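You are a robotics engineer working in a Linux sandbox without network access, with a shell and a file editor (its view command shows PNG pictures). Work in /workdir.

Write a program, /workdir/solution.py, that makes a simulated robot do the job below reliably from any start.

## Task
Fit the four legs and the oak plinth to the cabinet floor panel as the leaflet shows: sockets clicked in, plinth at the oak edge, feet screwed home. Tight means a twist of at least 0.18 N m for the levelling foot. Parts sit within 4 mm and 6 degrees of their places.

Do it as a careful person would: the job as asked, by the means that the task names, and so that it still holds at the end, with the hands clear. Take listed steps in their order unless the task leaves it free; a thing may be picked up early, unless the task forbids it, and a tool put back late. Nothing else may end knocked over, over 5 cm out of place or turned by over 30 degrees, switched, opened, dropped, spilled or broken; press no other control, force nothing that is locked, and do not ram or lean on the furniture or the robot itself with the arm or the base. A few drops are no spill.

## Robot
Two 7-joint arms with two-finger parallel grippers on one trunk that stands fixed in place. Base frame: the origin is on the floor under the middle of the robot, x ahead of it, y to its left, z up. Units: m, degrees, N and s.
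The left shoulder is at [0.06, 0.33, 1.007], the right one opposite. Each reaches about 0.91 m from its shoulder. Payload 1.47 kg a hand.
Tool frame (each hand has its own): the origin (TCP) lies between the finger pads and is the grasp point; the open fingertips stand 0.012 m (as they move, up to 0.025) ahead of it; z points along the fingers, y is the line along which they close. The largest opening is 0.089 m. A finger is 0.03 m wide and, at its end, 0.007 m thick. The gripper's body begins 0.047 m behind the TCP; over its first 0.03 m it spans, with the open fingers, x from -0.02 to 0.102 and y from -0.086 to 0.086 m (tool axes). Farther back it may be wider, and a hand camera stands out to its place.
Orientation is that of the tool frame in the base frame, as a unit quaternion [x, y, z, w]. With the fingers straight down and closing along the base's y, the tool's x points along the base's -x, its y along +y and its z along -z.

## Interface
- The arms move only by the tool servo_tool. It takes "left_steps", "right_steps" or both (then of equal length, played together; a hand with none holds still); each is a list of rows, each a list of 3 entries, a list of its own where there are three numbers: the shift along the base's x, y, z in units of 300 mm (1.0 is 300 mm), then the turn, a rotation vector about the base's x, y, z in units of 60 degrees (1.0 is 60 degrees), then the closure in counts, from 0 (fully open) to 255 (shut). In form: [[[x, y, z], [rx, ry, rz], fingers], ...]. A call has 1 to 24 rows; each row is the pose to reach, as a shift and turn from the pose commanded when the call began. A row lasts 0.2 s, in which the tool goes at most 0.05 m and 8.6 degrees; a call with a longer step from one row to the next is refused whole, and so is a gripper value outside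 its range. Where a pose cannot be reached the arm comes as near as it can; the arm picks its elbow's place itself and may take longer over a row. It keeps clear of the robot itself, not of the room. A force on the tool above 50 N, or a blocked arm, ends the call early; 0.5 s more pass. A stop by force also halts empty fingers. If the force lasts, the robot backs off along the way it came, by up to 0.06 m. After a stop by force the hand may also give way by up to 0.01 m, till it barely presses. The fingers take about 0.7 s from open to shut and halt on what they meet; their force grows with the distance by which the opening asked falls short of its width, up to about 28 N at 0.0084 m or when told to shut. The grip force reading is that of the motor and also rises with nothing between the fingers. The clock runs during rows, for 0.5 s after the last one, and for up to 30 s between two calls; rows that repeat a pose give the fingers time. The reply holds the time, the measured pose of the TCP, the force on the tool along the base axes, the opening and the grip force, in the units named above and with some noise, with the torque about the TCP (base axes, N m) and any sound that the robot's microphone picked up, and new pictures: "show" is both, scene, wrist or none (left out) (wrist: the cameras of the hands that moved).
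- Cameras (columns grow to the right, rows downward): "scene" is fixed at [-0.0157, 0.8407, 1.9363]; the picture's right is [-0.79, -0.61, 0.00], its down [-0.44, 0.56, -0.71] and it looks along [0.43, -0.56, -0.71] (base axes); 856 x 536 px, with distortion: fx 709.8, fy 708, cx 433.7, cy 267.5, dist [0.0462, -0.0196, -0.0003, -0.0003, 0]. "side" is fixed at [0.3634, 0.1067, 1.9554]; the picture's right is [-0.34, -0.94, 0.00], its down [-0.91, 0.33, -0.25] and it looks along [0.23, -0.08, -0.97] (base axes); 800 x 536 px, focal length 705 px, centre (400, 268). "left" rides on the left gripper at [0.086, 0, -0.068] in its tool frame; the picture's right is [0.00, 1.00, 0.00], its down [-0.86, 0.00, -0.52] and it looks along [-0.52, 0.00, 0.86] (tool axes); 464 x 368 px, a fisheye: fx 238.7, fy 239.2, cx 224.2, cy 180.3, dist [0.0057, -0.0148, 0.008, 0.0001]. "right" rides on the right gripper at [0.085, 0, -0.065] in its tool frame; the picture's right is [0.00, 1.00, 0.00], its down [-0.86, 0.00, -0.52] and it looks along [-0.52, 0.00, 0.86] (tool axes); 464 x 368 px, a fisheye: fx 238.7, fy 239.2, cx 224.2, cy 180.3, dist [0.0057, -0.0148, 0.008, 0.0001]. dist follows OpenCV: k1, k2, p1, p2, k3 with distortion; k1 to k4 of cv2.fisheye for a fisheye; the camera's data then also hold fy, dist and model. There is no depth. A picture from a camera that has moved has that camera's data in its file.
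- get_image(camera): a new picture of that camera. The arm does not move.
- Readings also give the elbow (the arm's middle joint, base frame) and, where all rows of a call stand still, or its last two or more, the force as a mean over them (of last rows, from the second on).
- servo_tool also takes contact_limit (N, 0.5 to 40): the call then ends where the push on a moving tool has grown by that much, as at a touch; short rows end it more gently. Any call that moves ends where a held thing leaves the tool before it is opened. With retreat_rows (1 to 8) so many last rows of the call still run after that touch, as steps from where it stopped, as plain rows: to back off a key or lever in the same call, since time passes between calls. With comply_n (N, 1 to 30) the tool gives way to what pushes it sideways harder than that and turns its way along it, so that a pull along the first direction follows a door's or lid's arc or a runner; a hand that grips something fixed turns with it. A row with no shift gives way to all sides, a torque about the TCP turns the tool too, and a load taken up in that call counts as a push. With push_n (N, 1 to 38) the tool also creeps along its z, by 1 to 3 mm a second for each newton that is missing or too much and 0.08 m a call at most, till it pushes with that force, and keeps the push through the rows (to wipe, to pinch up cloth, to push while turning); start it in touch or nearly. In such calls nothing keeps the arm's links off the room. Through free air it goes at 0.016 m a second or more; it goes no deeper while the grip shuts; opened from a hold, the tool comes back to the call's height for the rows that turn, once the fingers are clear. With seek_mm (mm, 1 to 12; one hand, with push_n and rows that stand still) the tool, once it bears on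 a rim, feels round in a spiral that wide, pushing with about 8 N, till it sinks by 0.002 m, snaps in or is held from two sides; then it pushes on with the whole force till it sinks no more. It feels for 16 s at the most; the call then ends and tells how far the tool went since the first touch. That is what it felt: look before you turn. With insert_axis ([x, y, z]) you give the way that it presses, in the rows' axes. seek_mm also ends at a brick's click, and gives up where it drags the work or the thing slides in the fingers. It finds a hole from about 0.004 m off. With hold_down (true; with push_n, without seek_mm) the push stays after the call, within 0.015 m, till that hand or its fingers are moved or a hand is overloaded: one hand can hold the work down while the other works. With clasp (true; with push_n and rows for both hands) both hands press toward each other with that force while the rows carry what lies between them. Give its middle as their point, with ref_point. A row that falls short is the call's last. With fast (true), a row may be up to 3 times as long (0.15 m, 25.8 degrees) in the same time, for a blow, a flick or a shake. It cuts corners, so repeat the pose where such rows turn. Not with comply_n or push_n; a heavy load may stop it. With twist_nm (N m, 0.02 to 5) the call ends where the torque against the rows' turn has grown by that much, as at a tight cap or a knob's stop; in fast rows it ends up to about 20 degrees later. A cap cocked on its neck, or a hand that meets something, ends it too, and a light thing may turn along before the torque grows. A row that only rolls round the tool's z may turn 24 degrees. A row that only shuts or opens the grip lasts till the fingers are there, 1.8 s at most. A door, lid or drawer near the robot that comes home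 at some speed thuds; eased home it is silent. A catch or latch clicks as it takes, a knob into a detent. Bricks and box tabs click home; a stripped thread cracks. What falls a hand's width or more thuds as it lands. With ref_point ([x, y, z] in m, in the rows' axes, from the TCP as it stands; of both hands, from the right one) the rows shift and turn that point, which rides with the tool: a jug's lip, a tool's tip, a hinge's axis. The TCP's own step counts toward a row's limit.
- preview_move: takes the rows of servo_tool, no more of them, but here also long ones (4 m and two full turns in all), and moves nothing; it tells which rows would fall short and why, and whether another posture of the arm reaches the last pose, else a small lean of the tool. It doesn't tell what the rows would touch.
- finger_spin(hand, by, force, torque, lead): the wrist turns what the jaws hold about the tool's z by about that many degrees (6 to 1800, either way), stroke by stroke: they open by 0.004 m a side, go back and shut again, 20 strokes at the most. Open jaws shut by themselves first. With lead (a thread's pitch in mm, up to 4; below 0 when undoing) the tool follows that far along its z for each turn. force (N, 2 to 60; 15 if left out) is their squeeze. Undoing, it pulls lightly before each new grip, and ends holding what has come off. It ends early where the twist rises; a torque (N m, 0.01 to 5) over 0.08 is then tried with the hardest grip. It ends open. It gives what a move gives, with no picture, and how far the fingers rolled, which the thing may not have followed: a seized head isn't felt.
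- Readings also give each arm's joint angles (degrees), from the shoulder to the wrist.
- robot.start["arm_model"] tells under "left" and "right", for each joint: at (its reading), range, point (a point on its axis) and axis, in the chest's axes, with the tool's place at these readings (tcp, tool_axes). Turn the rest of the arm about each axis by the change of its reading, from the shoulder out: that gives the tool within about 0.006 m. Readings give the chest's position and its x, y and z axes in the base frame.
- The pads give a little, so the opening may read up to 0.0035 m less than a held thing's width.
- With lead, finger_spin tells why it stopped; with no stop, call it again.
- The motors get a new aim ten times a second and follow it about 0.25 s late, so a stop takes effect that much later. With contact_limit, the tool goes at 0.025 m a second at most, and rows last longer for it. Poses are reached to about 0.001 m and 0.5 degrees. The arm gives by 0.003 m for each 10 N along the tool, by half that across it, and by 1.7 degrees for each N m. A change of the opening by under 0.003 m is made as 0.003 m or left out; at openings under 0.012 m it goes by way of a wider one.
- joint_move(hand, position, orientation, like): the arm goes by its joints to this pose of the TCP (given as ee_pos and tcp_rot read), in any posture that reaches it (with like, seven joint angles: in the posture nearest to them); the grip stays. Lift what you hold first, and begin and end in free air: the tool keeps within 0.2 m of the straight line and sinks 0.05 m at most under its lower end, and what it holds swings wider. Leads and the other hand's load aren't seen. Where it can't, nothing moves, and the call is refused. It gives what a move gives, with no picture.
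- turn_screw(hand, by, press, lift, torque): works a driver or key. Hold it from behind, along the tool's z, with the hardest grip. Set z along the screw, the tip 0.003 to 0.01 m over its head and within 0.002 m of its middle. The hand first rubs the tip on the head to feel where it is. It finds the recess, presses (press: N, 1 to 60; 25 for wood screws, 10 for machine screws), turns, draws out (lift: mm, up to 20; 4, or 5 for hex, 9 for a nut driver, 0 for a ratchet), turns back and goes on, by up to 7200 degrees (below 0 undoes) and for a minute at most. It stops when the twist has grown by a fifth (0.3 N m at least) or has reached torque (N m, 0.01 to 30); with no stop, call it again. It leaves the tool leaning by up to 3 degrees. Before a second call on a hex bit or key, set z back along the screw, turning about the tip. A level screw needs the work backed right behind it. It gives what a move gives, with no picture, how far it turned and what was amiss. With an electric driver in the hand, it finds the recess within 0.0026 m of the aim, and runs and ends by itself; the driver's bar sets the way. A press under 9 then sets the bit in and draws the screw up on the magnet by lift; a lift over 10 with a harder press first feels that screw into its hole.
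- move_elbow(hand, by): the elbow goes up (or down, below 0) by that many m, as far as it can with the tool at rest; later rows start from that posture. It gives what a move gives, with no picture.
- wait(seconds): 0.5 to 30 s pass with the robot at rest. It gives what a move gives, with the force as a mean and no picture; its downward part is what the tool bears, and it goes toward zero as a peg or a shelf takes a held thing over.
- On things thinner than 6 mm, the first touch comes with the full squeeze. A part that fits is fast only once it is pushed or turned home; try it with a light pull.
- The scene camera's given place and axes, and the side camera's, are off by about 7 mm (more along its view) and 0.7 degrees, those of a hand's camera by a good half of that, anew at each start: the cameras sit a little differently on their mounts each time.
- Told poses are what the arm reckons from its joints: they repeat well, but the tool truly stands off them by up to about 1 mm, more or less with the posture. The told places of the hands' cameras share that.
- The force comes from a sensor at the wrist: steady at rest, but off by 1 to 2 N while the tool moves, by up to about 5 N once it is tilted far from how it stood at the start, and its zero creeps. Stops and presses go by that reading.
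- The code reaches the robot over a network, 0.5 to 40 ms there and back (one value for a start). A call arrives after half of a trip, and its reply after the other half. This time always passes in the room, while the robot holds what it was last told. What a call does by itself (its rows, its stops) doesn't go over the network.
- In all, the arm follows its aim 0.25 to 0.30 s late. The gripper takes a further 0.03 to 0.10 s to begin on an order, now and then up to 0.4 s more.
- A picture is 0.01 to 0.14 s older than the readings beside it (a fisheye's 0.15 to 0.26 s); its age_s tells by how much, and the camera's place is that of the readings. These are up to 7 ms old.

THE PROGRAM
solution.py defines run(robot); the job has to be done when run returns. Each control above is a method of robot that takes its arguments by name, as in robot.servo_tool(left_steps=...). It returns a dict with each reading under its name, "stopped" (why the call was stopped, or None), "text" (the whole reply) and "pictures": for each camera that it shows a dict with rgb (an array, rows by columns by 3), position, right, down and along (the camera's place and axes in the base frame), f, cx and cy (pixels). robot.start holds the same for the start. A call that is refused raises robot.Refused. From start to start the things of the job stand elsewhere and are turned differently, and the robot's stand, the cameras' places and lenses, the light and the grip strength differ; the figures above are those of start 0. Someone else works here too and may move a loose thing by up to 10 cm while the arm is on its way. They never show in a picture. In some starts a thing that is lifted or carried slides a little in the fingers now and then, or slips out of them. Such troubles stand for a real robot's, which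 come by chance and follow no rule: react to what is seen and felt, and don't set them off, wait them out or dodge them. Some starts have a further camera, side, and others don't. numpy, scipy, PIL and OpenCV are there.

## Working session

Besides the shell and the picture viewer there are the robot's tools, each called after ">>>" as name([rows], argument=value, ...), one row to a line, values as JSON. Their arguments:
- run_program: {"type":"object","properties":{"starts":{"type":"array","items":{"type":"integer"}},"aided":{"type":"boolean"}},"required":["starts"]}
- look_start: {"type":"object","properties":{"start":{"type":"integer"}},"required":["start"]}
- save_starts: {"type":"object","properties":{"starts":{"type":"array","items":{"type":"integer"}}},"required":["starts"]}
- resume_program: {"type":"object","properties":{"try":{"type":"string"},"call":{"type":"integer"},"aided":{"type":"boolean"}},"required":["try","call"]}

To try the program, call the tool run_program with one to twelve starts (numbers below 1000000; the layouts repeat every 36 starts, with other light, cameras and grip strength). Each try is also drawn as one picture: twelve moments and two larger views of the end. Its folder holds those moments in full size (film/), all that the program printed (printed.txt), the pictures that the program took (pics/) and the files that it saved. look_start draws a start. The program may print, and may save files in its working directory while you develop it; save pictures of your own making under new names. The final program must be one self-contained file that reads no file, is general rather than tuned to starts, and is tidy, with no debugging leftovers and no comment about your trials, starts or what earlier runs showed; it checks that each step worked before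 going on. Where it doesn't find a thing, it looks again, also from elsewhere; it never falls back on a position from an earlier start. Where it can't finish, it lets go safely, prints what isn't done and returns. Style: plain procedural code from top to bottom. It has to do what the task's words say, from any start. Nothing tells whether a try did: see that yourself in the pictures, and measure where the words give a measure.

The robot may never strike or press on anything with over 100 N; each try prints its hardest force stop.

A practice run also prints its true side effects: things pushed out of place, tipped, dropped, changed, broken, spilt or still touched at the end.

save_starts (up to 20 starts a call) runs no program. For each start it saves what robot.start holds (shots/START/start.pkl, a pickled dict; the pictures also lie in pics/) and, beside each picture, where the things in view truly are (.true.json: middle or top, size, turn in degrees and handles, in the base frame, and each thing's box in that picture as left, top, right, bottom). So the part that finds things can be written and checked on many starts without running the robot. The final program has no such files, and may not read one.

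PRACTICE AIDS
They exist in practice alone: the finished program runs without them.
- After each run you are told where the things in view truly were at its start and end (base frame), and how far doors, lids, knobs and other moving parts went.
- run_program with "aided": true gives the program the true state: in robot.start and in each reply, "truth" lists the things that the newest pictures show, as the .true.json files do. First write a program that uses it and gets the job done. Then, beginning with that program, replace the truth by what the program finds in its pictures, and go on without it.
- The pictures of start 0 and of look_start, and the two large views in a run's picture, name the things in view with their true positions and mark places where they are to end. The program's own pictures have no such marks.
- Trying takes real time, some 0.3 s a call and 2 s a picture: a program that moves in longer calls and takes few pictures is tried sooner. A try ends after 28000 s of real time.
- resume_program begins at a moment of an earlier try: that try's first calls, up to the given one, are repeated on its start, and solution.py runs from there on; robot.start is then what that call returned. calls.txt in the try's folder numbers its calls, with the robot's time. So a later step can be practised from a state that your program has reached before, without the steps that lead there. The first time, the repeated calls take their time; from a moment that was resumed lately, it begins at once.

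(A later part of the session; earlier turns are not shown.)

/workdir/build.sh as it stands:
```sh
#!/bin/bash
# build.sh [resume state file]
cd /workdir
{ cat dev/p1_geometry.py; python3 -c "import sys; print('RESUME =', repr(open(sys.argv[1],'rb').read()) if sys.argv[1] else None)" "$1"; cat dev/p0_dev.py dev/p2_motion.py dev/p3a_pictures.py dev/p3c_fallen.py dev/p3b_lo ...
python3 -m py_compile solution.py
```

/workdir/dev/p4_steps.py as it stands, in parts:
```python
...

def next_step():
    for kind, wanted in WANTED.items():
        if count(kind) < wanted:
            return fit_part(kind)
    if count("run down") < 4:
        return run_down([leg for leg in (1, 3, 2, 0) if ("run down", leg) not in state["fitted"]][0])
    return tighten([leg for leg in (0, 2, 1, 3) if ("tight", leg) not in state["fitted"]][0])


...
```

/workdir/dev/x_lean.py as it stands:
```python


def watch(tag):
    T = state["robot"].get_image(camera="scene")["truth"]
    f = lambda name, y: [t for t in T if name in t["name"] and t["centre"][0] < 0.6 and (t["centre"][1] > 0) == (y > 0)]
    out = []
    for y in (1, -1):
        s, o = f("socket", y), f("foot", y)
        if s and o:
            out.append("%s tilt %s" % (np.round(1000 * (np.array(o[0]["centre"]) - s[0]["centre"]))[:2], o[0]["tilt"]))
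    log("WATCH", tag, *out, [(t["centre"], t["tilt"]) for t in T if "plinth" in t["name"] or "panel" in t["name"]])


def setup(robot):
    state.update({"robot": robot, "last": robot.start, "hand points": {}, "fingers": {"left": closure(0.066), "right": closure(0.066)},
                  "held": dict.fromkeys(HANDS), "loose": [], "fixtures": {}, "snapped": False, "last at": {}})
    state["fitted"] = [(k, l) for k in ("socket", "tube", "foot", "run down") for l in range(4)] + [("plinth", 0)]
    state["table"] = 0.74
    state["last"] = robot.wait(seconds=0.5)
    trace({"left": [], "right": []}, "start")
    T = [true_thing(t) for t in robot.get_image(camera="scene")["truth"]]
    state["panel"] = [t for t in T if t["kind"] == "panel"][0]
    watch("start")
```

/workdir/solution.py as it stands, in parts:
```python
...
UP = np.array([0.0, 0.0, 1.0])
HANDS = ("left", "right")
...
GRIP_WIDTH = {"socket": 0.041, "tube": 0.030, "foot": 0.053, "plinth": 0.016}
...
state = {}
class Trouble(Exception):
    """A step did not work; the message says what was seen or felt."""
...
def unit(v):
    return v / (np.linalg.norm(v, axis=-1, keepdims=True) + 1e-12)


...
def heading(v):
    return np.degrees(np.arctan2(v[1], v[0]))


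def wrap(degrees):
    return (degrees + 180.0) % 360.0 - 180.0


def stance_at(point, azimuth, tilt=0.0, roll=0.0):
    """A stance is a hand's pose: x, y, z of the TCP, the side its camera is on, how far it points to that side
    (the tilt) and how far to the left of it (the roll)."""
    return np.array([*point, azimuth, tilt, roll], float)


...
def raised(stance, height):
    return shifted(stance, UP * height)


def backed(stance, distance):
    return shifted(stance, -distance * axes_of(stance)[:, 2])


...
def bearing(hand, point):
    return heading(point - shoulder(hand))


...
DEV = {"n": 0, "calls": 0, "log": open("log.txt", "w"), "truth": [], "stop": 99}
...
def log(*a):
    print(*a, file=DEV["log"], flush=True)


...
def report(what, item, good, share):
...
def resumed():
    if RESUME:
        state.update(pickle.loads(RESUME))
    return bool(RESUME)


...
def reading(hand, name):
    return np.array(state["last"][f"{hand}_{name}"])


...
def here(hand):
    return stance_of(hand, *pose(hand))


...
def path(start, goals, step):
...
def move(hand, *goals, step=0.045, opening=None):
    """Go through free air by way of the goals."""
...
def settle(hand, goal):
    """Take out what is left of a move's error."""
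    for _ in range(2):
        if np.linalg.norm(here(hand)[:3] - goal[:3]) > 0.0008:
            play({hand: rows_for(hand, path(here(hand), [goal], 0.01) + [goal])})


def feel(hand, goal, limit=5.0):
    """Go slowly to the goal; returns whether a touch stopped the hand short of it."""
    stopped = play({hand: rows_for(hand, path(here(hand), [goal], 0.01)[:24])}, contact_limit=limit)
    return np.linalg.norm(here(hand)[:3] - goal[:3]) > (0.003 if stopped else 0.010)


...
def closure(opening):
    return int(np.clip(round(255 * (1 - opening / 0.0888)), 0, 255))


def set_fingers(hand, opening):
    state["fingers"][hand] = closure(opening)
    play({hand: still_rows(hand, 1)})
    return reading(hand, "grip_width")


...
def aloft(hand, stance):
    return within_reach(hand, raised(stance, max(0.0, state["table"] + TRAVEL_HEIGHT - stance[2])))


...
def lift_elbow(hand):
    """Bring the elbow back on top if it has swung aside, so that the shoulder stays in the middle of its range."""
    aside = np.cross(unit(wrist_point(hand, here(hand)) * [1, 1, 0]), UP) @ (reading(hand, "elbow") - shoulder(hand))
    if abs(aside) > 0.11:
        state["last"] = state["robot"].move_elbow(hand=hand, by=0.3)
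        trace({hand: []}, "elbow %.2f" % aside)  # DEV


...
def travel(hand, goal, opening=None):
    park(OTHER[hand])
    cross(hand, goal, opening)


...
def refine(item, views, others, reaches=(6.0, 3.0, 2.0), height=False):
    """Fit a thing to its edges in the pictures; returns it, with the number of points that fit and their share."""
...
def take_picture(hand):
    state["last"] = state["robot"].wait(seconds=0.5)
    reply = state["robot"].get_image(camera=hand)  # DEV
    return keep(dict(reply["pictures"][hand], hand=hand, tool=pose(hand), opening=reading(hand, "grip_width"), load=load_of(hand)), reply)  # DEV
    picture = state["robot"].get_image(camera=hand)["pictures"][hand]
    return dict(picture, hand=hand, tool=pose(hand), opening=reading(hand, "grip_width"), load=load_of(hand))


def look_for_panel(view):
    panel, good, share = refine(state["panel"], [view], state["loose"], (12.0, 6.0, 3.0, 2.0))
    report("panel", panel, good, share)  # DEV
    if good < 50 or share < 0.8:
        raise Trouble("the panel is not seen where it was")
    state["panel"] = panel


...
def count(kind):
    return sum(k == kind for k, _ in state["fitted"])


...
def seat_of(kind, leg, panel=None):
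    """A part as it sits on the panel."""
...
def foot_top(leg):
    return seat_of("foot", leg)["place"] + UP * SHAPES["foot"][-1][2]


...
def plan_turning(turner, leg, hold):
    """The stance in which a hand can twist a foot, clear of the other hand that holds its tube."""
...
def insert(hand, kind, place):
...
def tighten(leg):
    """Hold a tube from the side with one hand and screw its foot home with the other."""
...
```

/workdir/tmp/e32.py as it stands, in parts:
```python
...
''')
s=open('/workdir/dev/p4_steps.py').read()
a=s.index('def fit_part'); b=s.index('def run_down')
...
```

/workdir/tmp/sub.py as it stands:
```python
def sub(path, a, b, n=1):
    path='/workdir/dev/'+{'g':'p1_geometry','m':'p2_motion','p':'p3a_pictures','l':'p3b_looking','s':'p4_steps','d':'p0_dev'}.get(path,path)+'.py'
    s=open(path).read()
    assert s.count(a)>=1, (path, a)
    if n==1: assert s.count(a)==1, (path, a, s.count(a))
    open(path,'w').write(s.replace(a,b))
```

```bash
cd /workdir && cat dev/p3a_pictures.py
```

```text
# ---------------------------------------------------------------- reading pictures

def project(view, points, mount=None):
    """Pixels of points in a hand's picture, with the camera's mount put right."""
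    mount = state["mount"][view["hand"]] if mount is None else mount
    told = np.column_stack([view["right"], view["down"], view["along"]])
    local = ((points - view["position"]) @ told - mount[:3]) @ Rotation.from_rotvec(mount[3:]).as_matrix()
    radial = np.hypot(local[..., 0], local[..., 1]) + 1e-12
    angle = np.minimum(np.arctan2(radial, local[..., 2]), 1.5)
    bent = angle * np.polyval([*view["dist"][::-1], 1.0], angle ** 2)
    return local[..., :2] * (bent / radial)[..., None] * [view["f"], view["fy"]] + [view["cx"], view["cy"]]


def sample(image, pixels, beyond=0.0):
    return ndimage.map_coordinates(image, [pixels[..., 1], pixels[..., 0]], order=1, cval=beyond)


def ramp(values, low, high):
    return np.clip((values - low) / (high - low), 0.0, 1.0)


def whitest(views):
    """The colour that white has in these pictures."""
    colours = np.vstack([view["rgb"][:int(view["cy"] + 0.5 * view["fy"])].reshape(-1, 3) for view in views])
    white = np.median(colours[colours[:, 2] >= np.percentile(colours[:, 2], 96)], axis=0) + 1.0
    return white / white.mean()


def tones(view):
    """Maps of a picture: how black, pale or green each pixel is, and a signal for each kind of edge."""
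    if "tones" not in view:
        balanced = view["rgb"] / state["white"][view["hand"]]
        red, green, blue = np.moveaxis(ndimage.gaussian_filter(balanced, (0.6, 0.6, 0)), 2, 0)
        total = red + green + blue + 40.0
        warm, leafy = (red - blue) / total, ramp((green - red) / total, 0.025, 0.05)
        wood = np.percentile(total[warm >= min(0.08, warm.max())], 70)
        colourful = np.maximum(warm, 1.6 * (green - red) / total)
        view["tones"] = {
            "black": ramp(total / wood, 0.75, 0.50) * ramp(warm, 0.11, 0.06) * (1 - leafy),
            "pale": ramp(total / wood, 0.30, 0.50) * ramp(warm, 0.07, 0.03) * (1 - leafy),
            "green": leafy,
            "wooden": ramp(warm, 0.02, 0.05),
            "thin": ramp(total / ndimage.grey_closing(total, 9), 0.9, 0.6),
            "white edge": 3.0 * blue / wood,
            "hole edge": -3.0 * blue / wood,
            "black edge": -3.0 * (np.sqrt(np.maximum(1.5 * green - 0.5 * blue, 0) / wood + 0.02) + colourful),
            "grey edge": -4.0 * colourful,
            "oak edge": 3.0 * red / wood,
        }
    return view["tones"]


def circle(radius, height, middle=(0.0, 0.0), sides=40):
    angles = np.arange(sides + 1) * 2 * np.pi / sides
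    return np.column_stack([middle[0] + radius * np.cos(angles), middle[1] + radius * np.sin(angles), 0 * angles + height])


def box_corners(low, high):
    return np.array([(x, y, z) for x in (low[0], high[0]) for y in (low[1], high[1]) for z in (low[2], high[2])])


def lumps(item):
    """A thing as clouds of points whose hulls make it up."""
    if item["kind"] in SHAPES:
        clouds = [np.vstack([circle(r, a), circle(r, b)]) for r, a, b in SHAPES[item["kind"]]]
    elif item["kind"] == "plinth":
        thick, long, high = BOARD_HALF
        clouds = [box_corners((-thick, y, 0), (thick, y + long / 6, 2 * high)) for y in np.arange(-6, 6) * long / 6]
        for y in (HOLES[0, 1], HOLES[1, 1]):
            rims = np.stack([circle(r, z, (RING_AHEAD, y), 20) for r in RING_RADII for z in RING_HEIGHTS], axis=1)
            clouds += [rims[k:k + 2].reshape(-1, 3) for k in range(20)]
            clouds.append(box_corners((thick, y - 0.017, RING_HEIGHTS[0] - 0.012),
                                      (0.023, y + 0.017, RING_HEIGHTS[1] + 0.012)))
    else:
        clouds = [box_corners((x, y, -PANEL_THICK), (x + PANEL_HALF[0], y + PANEL_HALF[1], 0))
                  for x in (-PANEL_HALF[0], 0) for y in (-PANEL_HALF[1], 0)]
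    return [to_world(item, cloud) for cloud in clouds]


def paint(view, clouds):
    """A mask of the clouds' hulls, three times as fine as the picture."""
    mask = np.zeros(3 * np.array(view["rgb"].shape[:2]), np.uint8)
    for cloud in clouds:
        hull = cv2.convexHull(np.round(16 * (3 * project(view, cloud) + 1)).astype(np.int32))
        cv2.fillConvexPoly(mask, hull, 1, shift=4)
    return mask


def cover(view, things):
    """The mask of what the things, the hand itself and its load hide in a picture."""
    if "own" not in view:
        position, axes = view["tool"]
        fingers = [box_corners(b[0::2], b[1::2]) @ axes.T + position for b in hand_boxes(view["opening"])[:10]]
        own = cv2.dilate(paint(view, fingers + (lumps(view["load"]) if view["load"] else [])), np.ones((31, 31), np.uint8))
        down, right = np.indices(own.shape) / 3 - np.reshape([view["cy"], view["cx"]], (2, 1, 1))
        own[(down > 0.55 * view["fy"]) | (np.hypot(right, down) > 1.02 * view["f"])] = 1
        view["own"] = own
    return view["own"] | paint(view, [cloud for item in things for cloud in lumps(item)])


def is_free(mask, pixels):
    return sample(mask, 3 * pixels + 1, beyond=1) == 0


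def outlines(item, eye):
    """The lines that may bound a thing, in its own frame: pairs of an edge kind and points that run counter-clockwise."""
    eye, kind = to_local(item, eye), item["kind"]
    if kind in SHAPES:
        lines = []
        for r, a, b in SHAPES[kind][kind != "tube":]:
            lines += [circle(r, a), circle(r, b)]
            spread = np.degrees(np.arccos(min(r / np.hypot(*eye[:2]), 1.0)))
            for side in (1, -1):
                foot = r * turn_about(UP, heading(eye) + side * spread)[:, 0]
                lines.append(np.linspace(foot + UP * a, foot + UP * b, int((b - a) / 0.004) + 2)[::side])
        return [("grey edge" if kind == "tube" else "black edge", line) for line in lines]
    if kind == "plinth":
        thick, long, high = BOARD_HALF
        lines = [("oak edge", np.linspace([s * thick, -s * long, 2 * high], [s * thick, s * long, 2 * high], 80)[3:-3])
                 for s in (1, -1) if s * eye[0] < thick]
        return lines + [("black edge", circle(r, z, (RING_AHEAD, y))[::way]) for y in HOLES[:2, 1]
                        for z in RING_HEIGHTS for r, way in zip(RING_RADII, (-1, 1))]
    (x, y), front = PANEL_HALF, OAK_EDGE - PANEL_HALF[0]
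    corners = np.array([[front, y, 0], [front, -y, 0], [x, -y, 0], [x, y, 0], [front, y, 0]])
    lines = [("white edge", np.linspace(a, b, 40)[1:-1]) for k, (a, b) in enumerate(zip(corners, corners[1:]))
             if k == 0 or np.cross(b - a, eye - a)[2] > 0]
    for leg, hole in enumerate(HOLES):
        if ("socket", leg) in state["fitted"]:
            socket = thing("socket", hole + UP * SEAT["socket"])
            lines += [(edge, line + socket["place"]) for edge, line in outlines(socket, eye)]
        else:
            lines.append(("hole edge", circle(HOLE_RADIUS, 0.0, hole, 16)))
    return lines


def drop(signal, across):
    profile = sample(signal, across, np.nan)
    return np.nan_to_num(profile[:, :-4] - profile[:, 4:])


def find_edges(view, item, others, reach):
    """Look for a thing's edges within some pixels of where they should be.

    Returns the outline's points in the thing's frame, their normals in the picture, the pixels at which an edge
    was found, and whether one was."""
    mask = cover(view, others + ([] if item["kind"] == "panel" else [item]))
    steps = np.arange(-reach - 1.0, reach + 1.1, 0.5)
    found = []
    for edge, line in outlines(item, view["position"]):
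        pixels = project(view, to_world(item, line))
        normals = unit(np.gradient(pixels, axis=0))[:, ::-1] * [-1, 1]
        probes = (0.8, 2.0, 4.0) if edge in ("black edge", "grey edge", "oak edge") else (-3.0, 0.0, 4.0)
        seen = np.all([is_free(mask, pixels + probe * normals) for probe in probes], axis=0)
        line, pixels, normals = line[seen], pixels[seen], normals[seen]
        across = pixels[:, None] + steps[:, None] * normals[:, None]
        fall = drop(tones(view)[edge], across)
        if edge == "grey edge":
            fall += 0.4 * np.abs(drop(tones(view)["white edge"], across))
        best = np.argmax((fall * (1 - 0.5 * np.abs(steps[2:-2]) / reach))[:, 1:-1], axis=1) + 1
        before, peak, after = (fall[np.arange(len(best)), best + k] for k in (-1, 0, 1))
        sharpness = np.maximum(2 * peak - before - after, np.abs(after - before) + 1e-9)
        offset = steps[2:-2][best] + 0.25 * (after - before) / sharpness
        found.append((line, normals, pixels + offset[:, None] * normals, peak > 0.07))
    return [np.concatenate(column) for column in zip(*found)]


def displaced(item, change):
    """The thing, shifted by x, y, z and turned about the upright."""
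    return dict(item, place=item["place"] + change[:3], axes=turn_about(UP, change[3]) @ item["axes"])


def misfit(view, item, edges, mount=None):
    points, normals, pixels, found = edges
    return ((project(view, to_world(item, points), mount) - pixels) * normals).sum(1)[found]


def refine(item, views, others, reaches=(6.0, 3.0, 2.0), height=False):
    """Fit a thing to its edges in the pictures; returns it, with the number of points that fit and their share."""
    free = np.array([1.0, 1.0, height, 0.0 if item["kind"] in SHAPES else 400.0]) * 0.001
    for reach in reaches:
        seats = fitted_parts(panel=item) if item["kind"] == "panel" else []
        edges = [find_edges(view, item, others + seats, reach) for view in views]

        def residuals(change):
            moved = displaced(item, change[:4] * free)
            misfits = [misfit(v, moved, e) - change[4] for v, e in zip(views, edges)]
            return np.concatenate(misfits + [change * [0.1, 0.1, 0.1, 0.1, 3.0]])

        fit = least_squares(residuals, np.zeros(5), loss="cauchy", f_scale=reach / 4)
        item = displaced(item, fit.x[:4] * free)
    good = int((np.abs(fit.fun[:-5]) < 1.3).sum())
    return item, good, good / max(sum(len(e[0]) for e in edges), 1)


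def fit_mounts(views):
    """Work out how the hands' cameras really sit, along with the panel's place, from several views of the panel."""
    for reach in (10.0, 6.0, 3.0, 2.0):
        panel = state["panel"]
        edges = [find_edges(view, panel, state["loose"] + fitted_parts(), reach) for view in views]
        before = np.concatenate([state["mount"][hand] for hand in HANDS])

        def residuals(values):
            mounts, moved = dict(zip(HANDS, values[:12].reshape(2, 6))), displaced(panel, values[12:16] * [1, 1, 1, 400])
            misfits = [misfit(v, moved, e, mounts[v["hand"]]) - values[16] for v, e in zip(views, edges)]
            return np.concatenate(misfits + [values[:12] * 100])

        fit = least_squares(residuals, np.r_[before, np.zeros(5)], loss="cauchy", f_scale=reach / 4, x_scale=0.001)
        state["mount"] = dict(zip(HANDS, fit.x[:12].reshape(2, 6)))
        state["panel"] = displaced(panel, fit.x[12:16] * [1, 1, 1, 400])
    state["table"] = state["panel"]["place"][2] - PANEL_THICK
    return np.mean(np.abs(fit.fun) < 1.0)


def table_grid(step):
    """Points that span the part of the table within the arms' reach."""
    ahead, aside = np.arange(0.36, 1.02, step) + shoulder("left")[0], np.arange(-0.68, 0.68, step)
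    return np.stack(np.meshgrid(ahead, aside, [0.0], indexing="ij"), -1)[:, :, 0]


def seen_as(views, tone, points, things=()):
    """For each picture: a tone at the points, and whether they are in plain view."""
    for view in views:
        pixels = project(view, points)
        yield sample(tones(view)[tone], pixels), is_free(cover(view, things), pixels)


def search_panel(views, heights):
    """Where the panel's white face fits the pictures best, as seen from above."""
    step, best = 0.006, (-np.inf, None)
    grid = table_grid(step)
    patch = np.stack(np.meshgrid(*[np.arange(-36, 37) * step] * 2, [0.0], indexing="ij"), -1)[:, :, 0]
    for height in heights:
        pale, seen = np.array(list(zip(*seen_as(views, "pale", grid + UP * height))))
        picture = (((2 * pale - 1) * seen).sum(0) / np.maximum(seen.sum(0), 1)).astype(np.float32)
        for turn in range(-45, 46, 3):
            local = patch @ turn_about(UP, turn)
            gap = outside(np.abs(local[..., :2] - [OAK_EDGE / 2, 0]) - PANEL_HALF + [OAK_EDGE / 2, 0])
            inside, around = (gap < 0) * (1.0 + 2 * (gap > -0.03)), (gap > 0) & (gap < 0.02)
            pattern = inside / inside.sum() - 0.5 * around / around.sum()
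            score = cv2.filter2D(picture, -1, pattern, borderType=cv2.BORDER_CONSTANT)
            if score.max() > best[0]:
                place = grid.reshape(-1, 3)[score.argmax()] + UP * height
                best = (score.max(), thing("panel", place, turn_about(UP, turn)))
    return best[1]


def search(views, tone, height, inside, around, things, least=0.45):
    """Places on the table, best first, where a pattern shows: the tone at the points inside and not at those around.

    The points are given along the line of sight, across it, and up from the height."""
    places = table_grid(0.004).reshape(-1, 3) + UP * height
    glimpses = [value * free for value, free in seen_as(views, tone, places[:, None] + inside[::9], things)]
    places = places[np.max(glimpses, axis=(0, 2)) > 0.6]
    groups = (np.s_[:len(inside)], np.s_[len(inside):])
    total, weight = np.zeros((2, len(places)))
    for view in views:
        away = unit((places - view["position"]) * [1, 1, 0])
        points = places[:, None] + np.vstack([inside, around]) @ np.stack([away, np.cross(UP, away), 0 * away + UP], axis=1)
        value, free = next(seen_as([view], tone, points, things))
        within, without = ((value[:, k] * free[:, k]).sum(1) / np.maximum(free[:, k].sum(1), 1) for k in groups)
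        nearness = 0.4 / np.linalg.norm(places - view["position"], axis=1)
        trust = np.min([free[:, k].mean(1) for k in groups], axis=0) ** 2 * nearness ** 4
        total += trust * (within - without)
        weight += trust
    score, peaks = total / (weight + 0.04), []
    while len(score) and score.max() > least and len(peaks) < 16:
        peaks.append(places[score.argmax()])
        if state.get("verbose"): print("   peak", tone, peaks[-1], score.max(), weight[score.argmax()])  # DEV
        score[np.linalg.norm(places - peaks[-1], axis=1) < 0.03] = 0.0
    return peaks


def search_round(views, kind, things):
    (wide, low, high), (top, _, height) = max(SHAPES[kind]), SHAPES[kind][-1]
    levels = np.linspace(low + 0.004, min(high, height), 6)
    inside = np.vstack([[0, 0, height], circle(0.75 * top, height, sides=12),
                        [[0, s * 0.6 * wide, z] for z in levels for s in (-1, 0, 1)]])
    around = np.vstack([[[0, s * (wide + 0.006), z] for z in levels[::1 if kind == "tube" else 5] for s in (-1, 1)],
                        circle(wide + 0.007, height, sides=16)[[0, 1, 2, 14, 15]],
                        circle(wide + 0.007, SHAPES[kind][kind == "socket"][1], sides=16)[6:11]])
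    base = state["table"] + (TRAY_HEIGHT + SEAT["socket"] if kind == "socket" else 0.0)
    parts = []
    for place in search(views, "pale" if kind == "tube" else "black", base, inside, around, things):
        green, free = np.array(list(zip(*seen_as(views, "green", circle(0.034, state["table"] + TRAY_HEIGHT, place)))))
        if kind == "tube" or (kind == "socket") == ((green * free).sum() > 0.3 * free.sum()):
            parts.append(thing(kind, place))
    return parts


def search_plinth(views, things):
    """The plinth is known by its two rings, the right way apart, with the oak board beside them."""
    level = np.mean(RING_HEIGHTS)
    band = circle(np.mean(RING_RADII), level, sides=16)
    around = np.vstack([circle(0.006, level, sides=8), circle(0.027, level, sides=8)])
    plinths = []
    for some in [views] + [[view] for view in views]:
        for a, b in permutations(search(some, "thin", state["table"] + STAND_HEIGHT, band, around, things, 0.2), 2):
            if abs(np.linalg.norm(a - b) - 2 * HOLES[0, 1]) < 0.012:
                axes = turn_about(UP, heading(a - b) - 90)
                plinths.append(thing("plinth", (a + b) / 2 - RING_AHEAD * axes[:, 0], axes))
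    likely = sorted(plinths, key=lambda plinth: -agreement(plinth, views, things))[:3]
    fits = [refine(guess, views, [])[0] for guess in likely]
    return [plinth for plinth in fits if agreement(plinth, views, things) > 0.68]
```

```bash
cd /workdir && cp -r dev dev_bak_046 && cat > tmp/ed47.py <<'EOF'
import sys; sys.path.insert(0, '/workdir/tmp')
from sub import sub
sub('s', 'HOLES[leg] + UP * 0.0678)', 'HOLES[leg] + UP * 0.0682)')
sub('s', '''def run_down(leg):
    """Spin a foot down its thread with one hand, bearing on it so that the tube stays."""
    hand = HANDS[leg % 2]
    ahead = bearing(hand, foot_top(leg))
    travel(hand, aloft(hand, stance_at(foot_top(leg), ahead + 60.0)), 0.067)
    view = take_picture(hand)
    look_for_panel(view)
    report("placed", *refine(seat_of("foot", leg), [view], []))  # DEV
    if refine(seat_of("foot", leg), [view], [])[2] < 0.4:
        state["fitted"].remove(("foot", leg))
        raise Trouble("a foot is not on its tube any more")
    start = stance_at(foot_top(leg), ahead + 120.0)
''', '''def look_over_leg(hand, leg):
    travel(hand, aloft(hand, stance_at(foot_top(leg), bearing(hand, foot_top(leg)) + 60.0)), 0.067)
    view = take_picture(hand)
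    look_for_panel(view)
    return view


def run_down(leg):
    """Spin a foot down its thread with one hand, bearing on it so that the tube stays."""
    hand = HANDS[leg % 2]
    view = look_over_leg(hand, leg)
    report("placed", *refine(seat_of("foot", leg), [view], []))  # DEV
    if refine(seat_of("foot", leg), [view], [])[2] < 0.4:
        state["fitted"].remove(("foot", leg))
        raise Trouble("a foot is not on its tube any more")
    start = stance_at(foot_top(leg), bearing(hand, foot_top(leg)) + 120.0)
''')
sub('s', '''    for height in (0.0, -0.002, 0.002):
        settle(holder, raised(hold, height))
        if -0.003 < set_fingers(holder, 0.0) - GRIP_WIDTH["tube"] < 0.0013:
            return
        set_fingers(holder, 0.046)
''', '''    for height in (0.0, -0.0015, 0.0015):
        settle(holder, raised(hold, height))
        if -0.003 < set_fingers(holder, 0.0) - GRIP_WIDTH["tube"] < 0.0013:
            return
        set_fingers(holder, 0.041)
''')
sub('s', '''    start, back = plan_turning(turner, leg, hold), backed(hold, 0.05)
    if here(holder)[4] < 60:
        travel(holder, stance_at(back[:3] + UP * 0.12, back[3], 30), 0.044)
    move(holder, raised(back, 0.10))
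    lift_elbow(holder)
    move(holder, raised(back, 0.03))
    if feel(holder, back) or feel(holder, hold):
''', '''    start, over_ring = plan_turning(turner, leg, hold), raised(hold, 0.004)
    back = backed(over_ring, 0.05)
    if here(holder)[4] < 60:
        travel(holder, stance_at(back[:3] + UP * 0.12, back[3], 30))
    move(holder, raised(back, 0.10), opening=0.042)
    lift_elbow(holder)
    move(holder, raised(back, 0.03))
    if feel(holder, back) or feel(holder, over_ring):
''')
sub('s', '''    set_fingers(holder, 0.044)
    move(holder, back, raised(back, 0.10), step=0.02)
    if leg >= 2:
        move(holder, stance_at(back[:3] + UP * 0.12, back[3], 30))

''', '''    set_fingers(holder, 0.040)
    move(holder, over_ring, back, raised(back, 0.10), step=0.02)
    if leg >= 2:
        move(holder, stance_at(back[:3] + UP * 0.12, back[3], 30))


def straighten(leg):
    """See that a leg stands upright. Its socket has some play, so a pinch of the foot takes a lean out."""
    hand = HANDS[leg % 2]
    for _ in range(4):
        view = look_over_leg(hand, leg)
        foot, good, share = refine(seat_of("foot", leg), [view], [], (12.0, 6.0, 3.0, 2.0))
        lean = foot["place"] - seat_of("foot", leg)["place"]
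        report("lean %s" % np.round(1000 * lean, 1), foot, good, share)  # DEV
        if good < 20:
            raise Trouble("a foot is not seen over its socket")
        if np.linalg.norm(lean) < 0.0028:
            state["fitted"].append(("upright", leg))
            return
        ahead = bearing(hand, foot["place"])
        pinch = stance_at(foot_top(leg), ahead + wrap(2 * (heading(lean) + 90.0 - ahead)) / 2)
        move(hand, raised(pinch, 0.04), opening=0.075)
        if feel(hand, pinch):
            raise Trouble("the hand met something on its way down to the foot")
        settle(hand, pinch)
        set_fingers(hand, 0.0)
        set_fingers(hand, 0.075)
        move(hand, raised(pinch, 0.04), step=0.02)
    raise Trouble("a leg still leans")

''')
sub('s', '''    if count("run down") < 4:
        return run_down([leg for leg in (1, 3, 2, 0) if ("run down", leg) not in state["fitted"]][0])
    return tighten([leg for leg in (0, 2, 1, 3) if ("tight", leg) not in state["fitted"]][0])
''', '''    for mark, step, legs in (("run down", run_down, (1, 3, 2, 0)), ("tight", tighten, (0, 2, 1, 3)),
                             ("upright", straighten, (3, 1, 0, 2))):
        for leg in legs:
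            if (mark, leg) not in state["fitted"]:
                return step(leg)
''')
sub('s', 'reading(hand, "grip_width") + 0.014)', 'reading(hand, "grip_width") + 0.012)')
sub('s', 'while count("tight") < 4 and setbacks < 8:', 'while count("upright") < 4 and setbacks < 8:')
sub('s', '''x foot still to be screwed home.")
    else:
''', '''x foot still to be screwed home.")
    elif count("upright") < 4:
        print(f"Not done: {4 - count('upright')} x leg not seen to stand upright.")
    else:
''')
sub('s', 'if not lost: break  # DEV', 'if not lost or DEV.get("fitted"): break  # DEV')
sub('d', '''def resumed():
''', '''def resumed():
    if DEV.get("fitted"):
        state["fitted"] = list(DEV["fitted"])
        state["fingers"] = dict.fromkeys(HANDS, closure(0.067))
        state["last"] = state["robot"].wait(seconds=0.5)
''')
EOF
python3 tmp/ed47.py && ./build.sh && cat >> solution.py <<'EOF'


DEV["fitted"] = [(k, l) for k in ("socket", "tube", "foot", "run down", "tight") for l in range(4)] + [("plinth", 0)]
EOF
ls runs | tail -20; tail -3 runs/044_start192/calls.txt
```

```text
041_start188
041_start189
041_start190
041_start191
042_start188
043_start188
044_start192
044_start193
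044_start194
044_start195
044_start196
044_start197
044_start198
044_start199
044_start200
044_start201
044_start202
044_start203
045_start192
046_start192
463 863.0 s servo_tool
464 865.4 s servo_tool
465 870.1 s servo_tool
```

>>> resume_program(try="044_start192", call=465, aided=true)

```text
start 192: the program ran to its end; ended at 1006 s after 83 calls; force stops 0; side effects: none; picture: runs/047_start192/film.png
truly, at the start (base frame, m): cabinet floor panel middle [0.674, -0.08, 0.749], turned -99.0 degrees; leg tube middle [0.664, 0.127, 0.787], turned -107.0 degrees; leg tube middle [0.559, 0.173, 0.787], turned -125.0 degrees; leg tube middle [0.596, 0.243, 0.787], turned -103.0 degrees; leg tube middle [0.584, 0.311, 0.787], turned -97.0 degrees; oak plinth middle [0.715, -0.419, 0.788], turned 0.0 degrees; leg socket middle [0.682, 0.283, 0.766], turned -90.0 degrees; levelling foot middle [0.588, -0.341, 0.757], turned -92.0 degrees; leg socket middle [0.682, 0.197, 0.766], turned -90.0 degrees; levelling foot middle [0.661, -0.317, 0.757], turned -83.0 degrees; leg socket middle [0.768, 0.283, 0.766], turned -90.0 degrees; levelling foot middle [0.742, -0.342, 0.757], turned -89.0 degrees; leg socket middle [0.768, 0.197, 0.766], turned -90.0 degrees; levelling foot middle [0.895, -0.313, 0.757], turned -60.0 degrees
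truly, at the end (base frame, m): cabinet floor panel middle [0.631, -0.017, 0.749], turned -90.0 degrees; leg tube middle [0.569, 0.076, 0.811], turned 172.0 degrees; leg tube middle [0.695, -0.111, 0.811], turned 122.0 degrees; leg tube middle [0.694, 0.079, 0.811], turned 149.0 degrees; leg tube middle [0.572, -0.113, 0.811], turned 168.0 degrees; oak plinth middle [0.556, -0.02, 0.798], turned -89.0 degrees; leg socket middle [0.57, 0.078, 0.766], turned -108.0 degrees; levelling foot middle [0.569, 0.074, 0.86], turned -130.0 degrees; leg socket middle [0.694, 0.079, 0.766], turned -55.0 degrees; levelling foot middle [0.695, -0.111, 0.86], turned -151.0 degrees; leg socket middle [0.572, -0.112, 0.766], turned -122.0 degrees; levelling foot middle [0.571, -0.114, 0.86], turned -157.0 degrees; leg socket middle [0.696, -0.111, 0.766], turned -68.0 degrees; levelling foot middle [0.694, 0.079, 0.86], turned -141.0 degrees
All four legs and the plinth are fitted.
```

```bash
cd /workdir; f=$(find runs/047_start192 -name log.txt); grep -v "^SEEN loose" $f | cut -c1-200 | sed -n '/CHECKPOINT/,$p' | head -90
```

```text
CHECKPOINT 21 32
  #33 t=924.6 L n=13 [0.5798 0.4298 1.0071 10.9 0.0 0.1] F [-0.8, -0.2, -0.3] Tz -0.01 w 0.0876 g 0.0   ['stops so far: 1'] q 36 16 -53 98 13 73 -9
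  #34 t=927.7 R n=13 [0.6946 -0.1114 0.9615 79.1 0.2 0.0] F [-0.3, -0.2, -0.7] Tz 0.0 w 0.0669 g 0.1   ['stops so far: 1'] q 173 -60 -113 49 -53 94 -42
  #35 t=928.6 R n=1 [0.6951 -0.1121 0.9617 78.7 0.0 -0.0] F [-0.5, 0.2, -0.7] Tz -0.02 w 0.0669 g 0.0   ['stops so far: 1'] q 173 -60 -113 49 -53 94 -42
JOINT LIMIT
  #36 t=932.8 R n=0 [0.5806 -0.4296 1.0071 -10.9 -0.0 0.1] F [-0.2, -0.2, -0.4] Tz 0.01 w 0.0669 g 0.0 joint_move  ['stops so far: 1'] q -1 11 -11 98 2 72 -2
  #37 t=935.9 R n=13 [0.6939 -0.1114 0.9622 78.8 -0.2 -0.0] F [-0.4, -0.2, -0.5] Tz 0.0 w 0.0669 g 0.1   ['stops so far: 1'] q 14 45 9 52 -7 83 -57
  #39 picture 11 right look_over_leg
SEEN panel panel [ 0.6297 -0.0185  0.7596] 0.5 169 0.99 err [-1.3 -1.5  1.6] 0.5
SEEN lean [-0.3  0.6  0. ] foot [ 0.6941 -0.1123  0.8446] 0.0 56 0.98 err [-0.9 -1.3  1.6] 0.0
CHECKPOINT 22 39
  #40 t=938.6 R n=5 [0.5703 -0.1144 0.9614 83.1 -0.2 -0.0] F [-0.2, -0.2, -0.5] Tz 0.0 w 0.0669 g 0.0   ['stops so far: 1'] q 12 17 12 97 -4 67 -58
  #42 picture 12 right look_over_leg
SEEN panel panel [ 0.6297 -0.0185  0.7596] 0.4 138 0.99 err [-1.3 -1.5  1.6] 0.4
SEEN lean [-2.2 -3.9  0. ] foot [ 0.5682 -0.1179  0.8446] 0.0 54 0.93 err [-1.8 -0.9  1.6] 0.0
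  #43 t=943.2 R n=14 [0.5705 -0.1131 0.9181 -29.5 0.1 -0.1] F [-0.4, -0.2, -0.6] Tz 0.0 w 0.0747 g 0.0   ['stops so far: 1'] q 24 18 -1 101 0 60 53
  #44 t=945.3 R n=4 [0.5701 -0.1143 0.8787 -29.4 0.1 -0.1] F [-0.4, -0.1, -0.8] Tz 0.01 w 0.0747 g 0.0 cont=5.0  ['stops so far: 1'] q 24 21 -0 104 0 54 52
  #45 t=947.4 R n=1 [0.5701 -0.1142 0.8791 -29.4 0.1 -0.1] F [-0.4, -0.1, -0.6] Tz 0.01 w 0.0531 g 27.9   ['stops so far: 1'] q 24 21 -0 104 0 54 52
  #46 t=948.4 R n=1 [0.5701 -0.1142 0.8791 -29.4 0.1 -0.1] F [-0.5, -0.1, -0.7] Tz 0.0 w 0.0747 g 0.0   ['stops so far: 1'] q 24 21 -0 104 0 54 52
  #47 t=949.3 R n=2 [0.5709 -0.1139 0.9185 -29.3 -0.1 0.2] F [-0.3, -0.2, -0.9] Tz -0.01 w 0.0747 g 0.1   ['stops so far: 1'] q 23 18 -0 101 0 60 52
  #48 t=953.5 R n=18 [0.5698 -0.1139 0.9619 83.0 0.1 -0.2] F [-0.3, -0.2, -0.6] Tz 0.0 w 0.0669 g 0.0   ['stops so far: 1'] q 12 16 13 97 -4 66 -57
  #50 picture 13 right look_over_leg
SEEN panel panel [ 0.6303 -0.0187  0.7596] 0.3 140 1.00 err [-0.7 -1.7  1.6] 0.3
SEEN lean [-0.3 -1.4  0. ] foot [ 0.5706 -0.1154  0.8446] 0.0 47 0.84 err [-1.4 -1.4  1.6] 0.0
CHECKPOINT 23 50
  #51 t=958.0 R n=14 [0.5804 -0.4303 1.0072 -10.9 -0.1 0.3] F [-0.3, -0.1, -0.6] Tz 0.0 w 0.0669 g 0.0   ['stops so far: 1'] q -4 10 -8 98 2 72 -1
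  #52 t=960.6 L n=10 [0.5697 0.0760 0.9619 33.2 -0.2 0.1] F [-1.1, -0.1, -0.5] Tz -0.01 w 0.0669 g 0.0   ['stops so far: 1'] q 60 25 -41 92 17 70 49
  #54 picture 14 left look_over_leg
SEEN panel panel [ 0.63   -0.017   0.7596] 0.5 280 1.00 err [-1.   0.   1.6] 0.5
SEEN lean [ 0.4 -2.5  0. ] foot [0.5696 0.075  0.8446] 0.0 50 0.89 err [0.6 1.  1.6] 0.0
CHECKPOINT 24 54
  #55 t=963.4 L n=5 [0.6927 0.0783 0.9615 38.4 0.2 -0.2] F [-1.3, -0.4, -0.5] Tz -0.02 w 0.0669 g 0.1   ['stops so far: 1'] q 36 53 -36 44 28 88 50
  #57 picture 15 left look_over_leg
SEEN panel panel [ 0.6301 -0.0171  0.7596] 0.4 219 0.99 err [-0.9 -0.1  1.6] 0.4
SEEN lean [1.7 2.3 0. ] foot [0.6951 0.0806 0.8446] 0.0 56 1.00 err [1.1 1.6 1.6] 0.0
  #58 t=967.0 L n=10 [0.6940 0.0783 0.9186 -36.4 0.1 0.1] F [-0.9, -0.3, -0.7] Tz -0.01 w 0.0747 g 0.0   ['stops so far: 1'] q 35 51 -27 53 21 80 -23
  #59 t=969.2 L n=4 [0.6935 0.0780 0.8787 -36.3 0.1 0.1] F [-1.5, -0.3, -0.4] Tz 0.01 w 0.0747 g 0.1 cont=5.0  ['stops so far: 1'] q 36 52 -26 58 21 74 -24
  #60 t=970.9 L n=1 [0.6933 0.0784 0.8789 -36.3 0.1 0.1] F [-1.0, -0.2, -0.5] Tz 0.01 w 0.0519 g 28.0   ['stops so far: 1'] q 36 52 -26 59 21 74 -24
  #61 t=972.0 L n=1 [0.6933 0.0784 0.8789 -36.3 0.1 0.1] F [-1.1, -0.2, -0.6] Tz 0.0 w 0.0747 g 0.1   ['stops so far: 1'] q 36 52 -26 59 21 74 -24
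  #62 t=973.0 L n=2 [0.6937 0.0781 0.9184 -36.3 0.1 0.1] F [-0.8, -0.4, -1.0] Tz 0.0 w 0.0747 g 0.1   ['stops so far: 1'] q 34 51 -26 53 20 79 -23
  #63 t=976.4 L n=14 [0.6937 0.0779 0.9617 38.5 0.0 -0.3] F [-1.0, -0.3, -0.4] Tz 0.01 w 0.0669 g 0.1   ['stops so far: 1'] q 35 53 -33 44 26 88 51
  #65 picture 16 left look_over_leg
SEEN panel panel [ 0.6299 -0.017   0.7596] 0.4 220 0.99 err [-1.1 -0.   1.6] 0.4
SEEN lean [1.6 2.4 0. ] foot [0.6949 0.0808 0.8446] 0.0 56 1.00 err [0.9 1.8 1.6] 0.0
  #66 t=979.9 L n=9 [0.6934 0.0782 0.9185 -34.8 -0.3 0.0] F [-1.1, -0.1, -0.4] Tz -0.01 w 0.0747 g 0.0   ['stops so far: 1'] q 34 51 -24 53 19 80 -21
  #67 t=982.0 L n=4 [0.6931 0.0783 0.8788 -34.7 -0.3 0.0] F [-1.1, -0.3, -0.2] Tz -0.01 w 0.0747 g 0.1 cont=5.0  ['stops so far: 1'] q 34 52 -24 58 19 74 -21
  #68 t=983.7 L n=1 [0.6932 0.0784 0.8792 -34.3 -0.1 -0.0] F [-1.1, 0.0, 2.0] Tz -0.01 w 0.0525 g 28.3   ['stops so far: 1'] q 34 52 -24 58 19 74 -21
  #69 t=984.9 L n=1 [0.6928 0.0787 0.8784 -34.3 -0.1 -0.0] F [-1.1, -0.2, -0.3] Tz 0.0 w 0.0747 g 0.0   ['stops so far: 1'] q 34 51 -24 58 19 74 -21
  #70 t=986.0 L n=3 [0.6938 0.0787 0.9186 -34.9 -0.0 0.1] F [-0.9, -0.2, -0.7] Tz 0.0 w 0.0747 g 0.1   ['stops so far: 1'] q 33 51 -24 53 18 79 -21
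  #71 t=989.2 L n=13 [0.6937 0.0784 0.9618 38.6 0.0 -0.3] F [-0.9, -0.2, -0.5] Tz -0.01 w 0.0669 g 0.0   ['stops so far: 1'] q 35 54 -35 43 28 89 51
  #73 picture 17 left look_over_leg
SEEN panel panel [ 0.6297 -0.017   0.7596] 0.4 220 0.99 err [-1.3  0.   1.6] 0.4
SEEN lean [1.8 2.2 0. ] foot [0.6949 0.0806 0.8446] 0.0 56 1.00 err [0.9 1.6 1.6] 0.0
  #74 t=992.9 L n=10 [0.6931 0.0784 0.9184 -39.6 0.1 0.1] F [-1.1, -0.2, -0.3] Tz 0.0 w 0.0747 g 0.1   ['stops so far: 1'] q 34 50 -25 54 20 79 -26
  #75 t=995.0 L n=4 [0.6927 0.0782 0.8789 -39.4 0.1 0.1] F [-0.9, -0.5, -0.4] Tz 0.0 w 0.0747 g 0.0 cont=5.0  ['stops so far: 1'] q 35 51 -24 59 20 73 -26
  #76 t=996.7 L n=1 [0.6926 0.0781 0.8791 -39.4 0.1 0.0] F [-1.0, -0.5, -0.2] Tz 0.0 w 0.0525 g 27.5   ['stops so far: 1'] q 35 51 -24 59 20 73 -26
  #77 t=997.9 L n=1 [0.6926 0.0781 0.8791 -39.5 0.1 0.1] F [-1.0, -0.5, -0.2] Tz 0.0 w 0.0753 g 0.0   ['stops so far: 1'] q 35 51 -24 59 20 73 -26
  #78 t=998.9 L n=2 [0.6935 0.0789 0.9177 -39.5 -0.1 -0.0] F [-1.6, -0.2, -0.5] Tz 0.0 w 0.0753 g 0.0   ['stops so far: 1'] q 33 51 -24 53 19 80 -26
  #79 t=1002.3 L n=14 [0.6932 0.0778 0.9623 38.2 0.0 -0.3] F [-1.0, -0.2, -0.4] Tz -0.01 w 0.0672 g 0.0   ['stops so far: 1'] q 35 53 -32 44 25 88 51
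  #81 picture 18 left look_over_leg
SEEN panel panel [ 0.6301 -0.0169  0.7596] 0.4 221 0.99 err [-0.9  0.1  1.6] 0.4
SEEN lean [1.8 2.2 0. ] foot [0.6952 0.0807 0.8446] 0.0 55 1.00 err [1.2 1.7 1.6] 0.0
  #82 t=1006.2 L n=11 [0.5798 0.4302 1.0066 11.3 -0.0 -0.1] F [-0.7, -0.4, -0.5] Tz -0.01 w 0.0672 g 0.1   ['stops so far: 1'] q 31 14 -47 98 11 73 -7
```

```bash
cd /workdir && cat > tmp/ed48.py <<'EOF'
import sys, re; sys.path.insert(0, '/workdir/tmp')
from sub import sub
sub('s', '''def look_over_leg(hand, leg):
    travel(hand, aloft(hand, stance_at(foot_top(leg), bearing(hand, foot_top(leg)) + 60.0)), 0.067)
''', '''def look_over_leg(hand, leg, swing):
    travel(hand, aloft(hand, stance_at(foot_top(leg), bearing(hand, foot_top(leg)) + swing)), 0.067)
''')
sub('s', '''    view = look_over_leg(hand, leg)
    report("placed"''', '''    view = look_over_leg(hand, leg, 60.0)
    report("placed"''')
s = open('/workdir/dev/p4_steps.py').read()
a, b = s.index('def straighten(leg):'), s.index('def next_step():')
s = s[:a] + '''def look_for_lean(hand, leg):
    """Where a foot's top belongs and how far it is off. Two opposite views cancel the camera's errors."""
    tops, leans = [], []
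    for swing in (-90.0, 90.0):
        view = look_over_leg(hand, leg, swing)
        foot, good, _ = refine(seat_of("foot", leg), [view], [], (12.0, 6.0, 3.0, 2.0))
        report("lean %s" % np.round(1000 * (foot["place"] - seat_of("foot", leg)["place"]), 1), foot, good, _)  # DEV
        if good < 20:
            raise Trouble("a foot is not seen over its socket")
        tops.append(foot_top(leg))
        leans.append(foot["place"] - seat_of("foot", leg)["place"])
    return np.mean(tops, axis=0), np.mean(leans, axis=0)


def straighten(leg):
    """See that the plinth doesn't keep a leg leaning in its socket; if it does, pinch the foot back to its place."""
    hand = HANDS[leg % 2]
    for _ in range(4):
        top, lean = look_for_lean(hand, leg)
        log("LEAN", leg, top, np.round(1000 * lean, 1)); DEV.get("watch", str)("lean")  # DEV
        if np.linalg.norm(lean) < 0.0028:
            state["fitted"].append(("upright", leg))
            return
        ahead = bearing(hand, top)
        pinch = stance_at(top - 0.0015 * unit(lean), ahead + wrap(2 * (heading(lean) + 90.0 - ahead)) / 2)
        move(hand, raised(pinch, 0.04), opening=0.078)
        if feel(hand, pinch):
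            raise Trouble("the hand met something on its way down to the foot")
        settle(hand, pinch)
        set_fingers(hand, 0.0)
        set_fingers(hand, 0.078)
        move(hand, raised(pinch, 0.04), step=0.02)
    raise Trouble("a leg still leans")


''' + s[b:]
open('/workdir/dev/p4_steps.py', 'w').write(s)
sub('s', '("upright", straighten, (3, 1, 0, 2))', '("upright", straighten, (1, 0))')
sub('s', 'while count("upright") < 4 and', 'while count("upright") < 2 and')
sub('s', '''    elif count("upright") < 4:
        print(f"Not done: {4 - count('upright')} x leg not seen to stand upright.")
''', '''    elif count("upright") < 2:
        print("Not done: the legs behind the plinth are not seen to stand upright.")
''')
EOF
python3 tmp/ed48.py && ./build.sh && cat dev/x_lean.py >> solution.py && cat >> solution.py <<'EOF'


DEV["watch"] = watch
DEV["fitted"] = [(k, l) for k in ("socket", "tube", "foot", "run down", "tight") for l in range(4)] + [("plinth", 0)]
EOF
```

```text
(no output)
```

>>> resume_program(try="044_start192", call=465, aided=true)

```text
start 192: the program ran to its end; ended at 983 s after 68 calls; force stops 0; side effects: none; picture: runs/048_start192/film.png
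truly, at the start (base frame, m): cabinet floor panel middle [0.674, -0.08, 0.749], turned -99.0 degrees; leg tube middle [0.664, 0.127, 0.787], turned -107.0 degrees; leg tube middle [0.559, 0.173, 0.787], turned -125.0 degrees; leg tube middle [0.596, 0.243, 0.787], turned -103.0 degrees; leg tube middle [0.584, 0.311, 0.787], turned -97.0 degrees; oak plinth middle [0.715, -0.419, 0.788], turned 0.0 degrees; leg socket middle [0.682, 0.283, 0.766], turned -90.0 degrees; levelling foot middle [0.588, -0.341, 0.757], turned -92.0 degrees; leg socket middle [0.682, 0.197, 0.766], turned -90.0 degrees; levelling foot middle [0.661, -0.317, 0.757], turned -83.0 degrees; leg socket middle [0.768, 0.283, 0.766], turned -90.0 degrees; levelling foot middle [0.742, -0.342, 0.757], turned -89.0 degrees; leg socket middle [0.768, 0.197, 0.766], turned -90.0 degrees; levelling foot middle [0.895, -0.313, 0.757], turned -60.0 degrees
truly, at the end (base frame, m): cabinet floor panel middle [0.631, -0.017, 0.749], turned -90.0 degrees; leg tube middle [0.57, 0.077, 0.811], turned 173.0 degrees; leg tube middle [0.695, -0.111, 0.811], turned 122.0 degrees; leg tube middle [0.694, 0.079, 0.811], turned 149.0 degrees; leg tube middle [0.572, -0.113, 0.811], turned 169.0 degrees; oak plinth middle [0.556, -0.019, 0.798], turned -89.0 degrees; leg socket middle [0.57, 0.078, 0.766], turned -108.0 degrees; levelling foot middle [0.569, 0.077, 0.86], turned -128.0 degrees; leg socket middle [0.694, 0.079, 0.766], turned -55.0 degrees; levelling foot middle [0.695, -0.111, 0.86], turned -151.0 degrees; leg socket middle [0.572, -0.112, 0.766], turned -122.0 degrees; levelling foot middle [0.572, -0.113, 0.86], turned -157.0 degrees; leg socket middle [0.696, -0.111, 0.766], turned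 -68.0 degrees; levelling foot middle [0.694, 0.079, 0.86], turned -141.0 degrees
All four legs and the plinth are fitted.
```

```bash
cd /workdir; f=$(find runs/048_start192 -name log.txt); grep -v "^SEEN loose" $f | cut -c1-200 | sed -n '/CHECKPOINT/,$p' | grep -v "^  #" | head -90
```

```text
CHECKPOINT 21 32
JOINT LIMIT
SEEN panel panel [ 0.6311 -0.0157  0.7594] 0.4 209 1.00 err [0.1 1.3 1.4] 0.4
SEEN lean [-2.3 -5.1  0. ] foot [ 0.5695 -0.1162  0.8444] 0.0 51 0.89 err [-0.5  0.8  1.4] 0.0
SEEN panel panel [ 0.6308 -0.019   0.7594] 0.3 185 1.00 err [-0.2 -2.   1.4] 0.3
SEEN lean [-2.3 -4.7  0. ] foot [ 0.5689 -0.119   0.8444] 0.0 54 0.96 err [-1.1 -2.   1.4] 0.0
LEAN 1 [ 0.5715 -0.1127  0.8784] [-2.3 -4.9  0. ]
WATCH lean [-2. -6.] tilt 4 [-2. -5.] tilt 3 [([0.631, -0.017, 0.749], 0), ([0.556, -0.02, 0.798], 1)]
SEEN panel panel [ 0.6311 -0.0157  0.7594] 0.4 199 1.00 err [0.1 1.3 1.4] 0.4
SEEN lean [ 0.1 -1.4  0. ] foot [ 0.5719 -0.1126  0.8444] 0.0 46 0.82 err [-0.1  0.4  1.4] 0.0
SEEN panel panel [ 0.6308 -0.0188  0.7594] 0.3 184 0.99 err [-0.2 -1.8  1.4] 0.3
SEEN lean [-0.1 -0.4  0. ] foot [ 0.5711 -0.1144  0.8444] 0.0 52 0.93 err [-0.9 -1.4  1.4] 0.0
LEAN 1 [ 0.5715 -0.1126  0.8784] [-0.  -0.9  0. ]
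WATCH lean [-1. -1.] tilt 0 [ 0. -1.] tilt 0 [([0.631, -0.017, 0.749], 0), ([0.556, -0.019, 0.798], 0)]
CHECKPOINT 22 55
SEEN panel panel [ 0.6286 -0.0175  0.7594] 0.2 220 0.99 err [-2.4 -0.5  1.4] 0.2
SEEN lean [-1.3 -2.5  0. ] foot [0.5668 0.0747 0.8444] 0.0 53 0.96 err [-2.2 -2.3  1.4] 0.0
SEEN panel panel [ 0.6297 -0.0169  0.7594] 0.4 218 1.00 err [-1.3  0.1  1.4] 0.4
SEEN lean [0.4 0.6 0. ] foot [0.5695 0.0784 0.8444] 0.0 51 0.91 err [0.5 1.4 1.4] 0.0
LEAN 0 [0.5686 0.0775 0.8784] [-0.5 -1.   0. ]
WATCH lean [-1. -1.] tilt 0 [ 0. -1.] tilt 0 [([0.631, -0.017, 0.749], 0), ([0.556, -0.019, 0.798], 0)]
```

```bash
cd /workdir && ./build.sh && cat dev/x_lean.py >> solution.py && cat >> solution.py <<'EOF'


DEV["watch"] = watch
DEV["fitted"] = [(k, l) for k in ("socket", "tube", "foot", "run down") for l in range(4)] + [("plinth", 0)]
EOF
```

```text
(no output)
```

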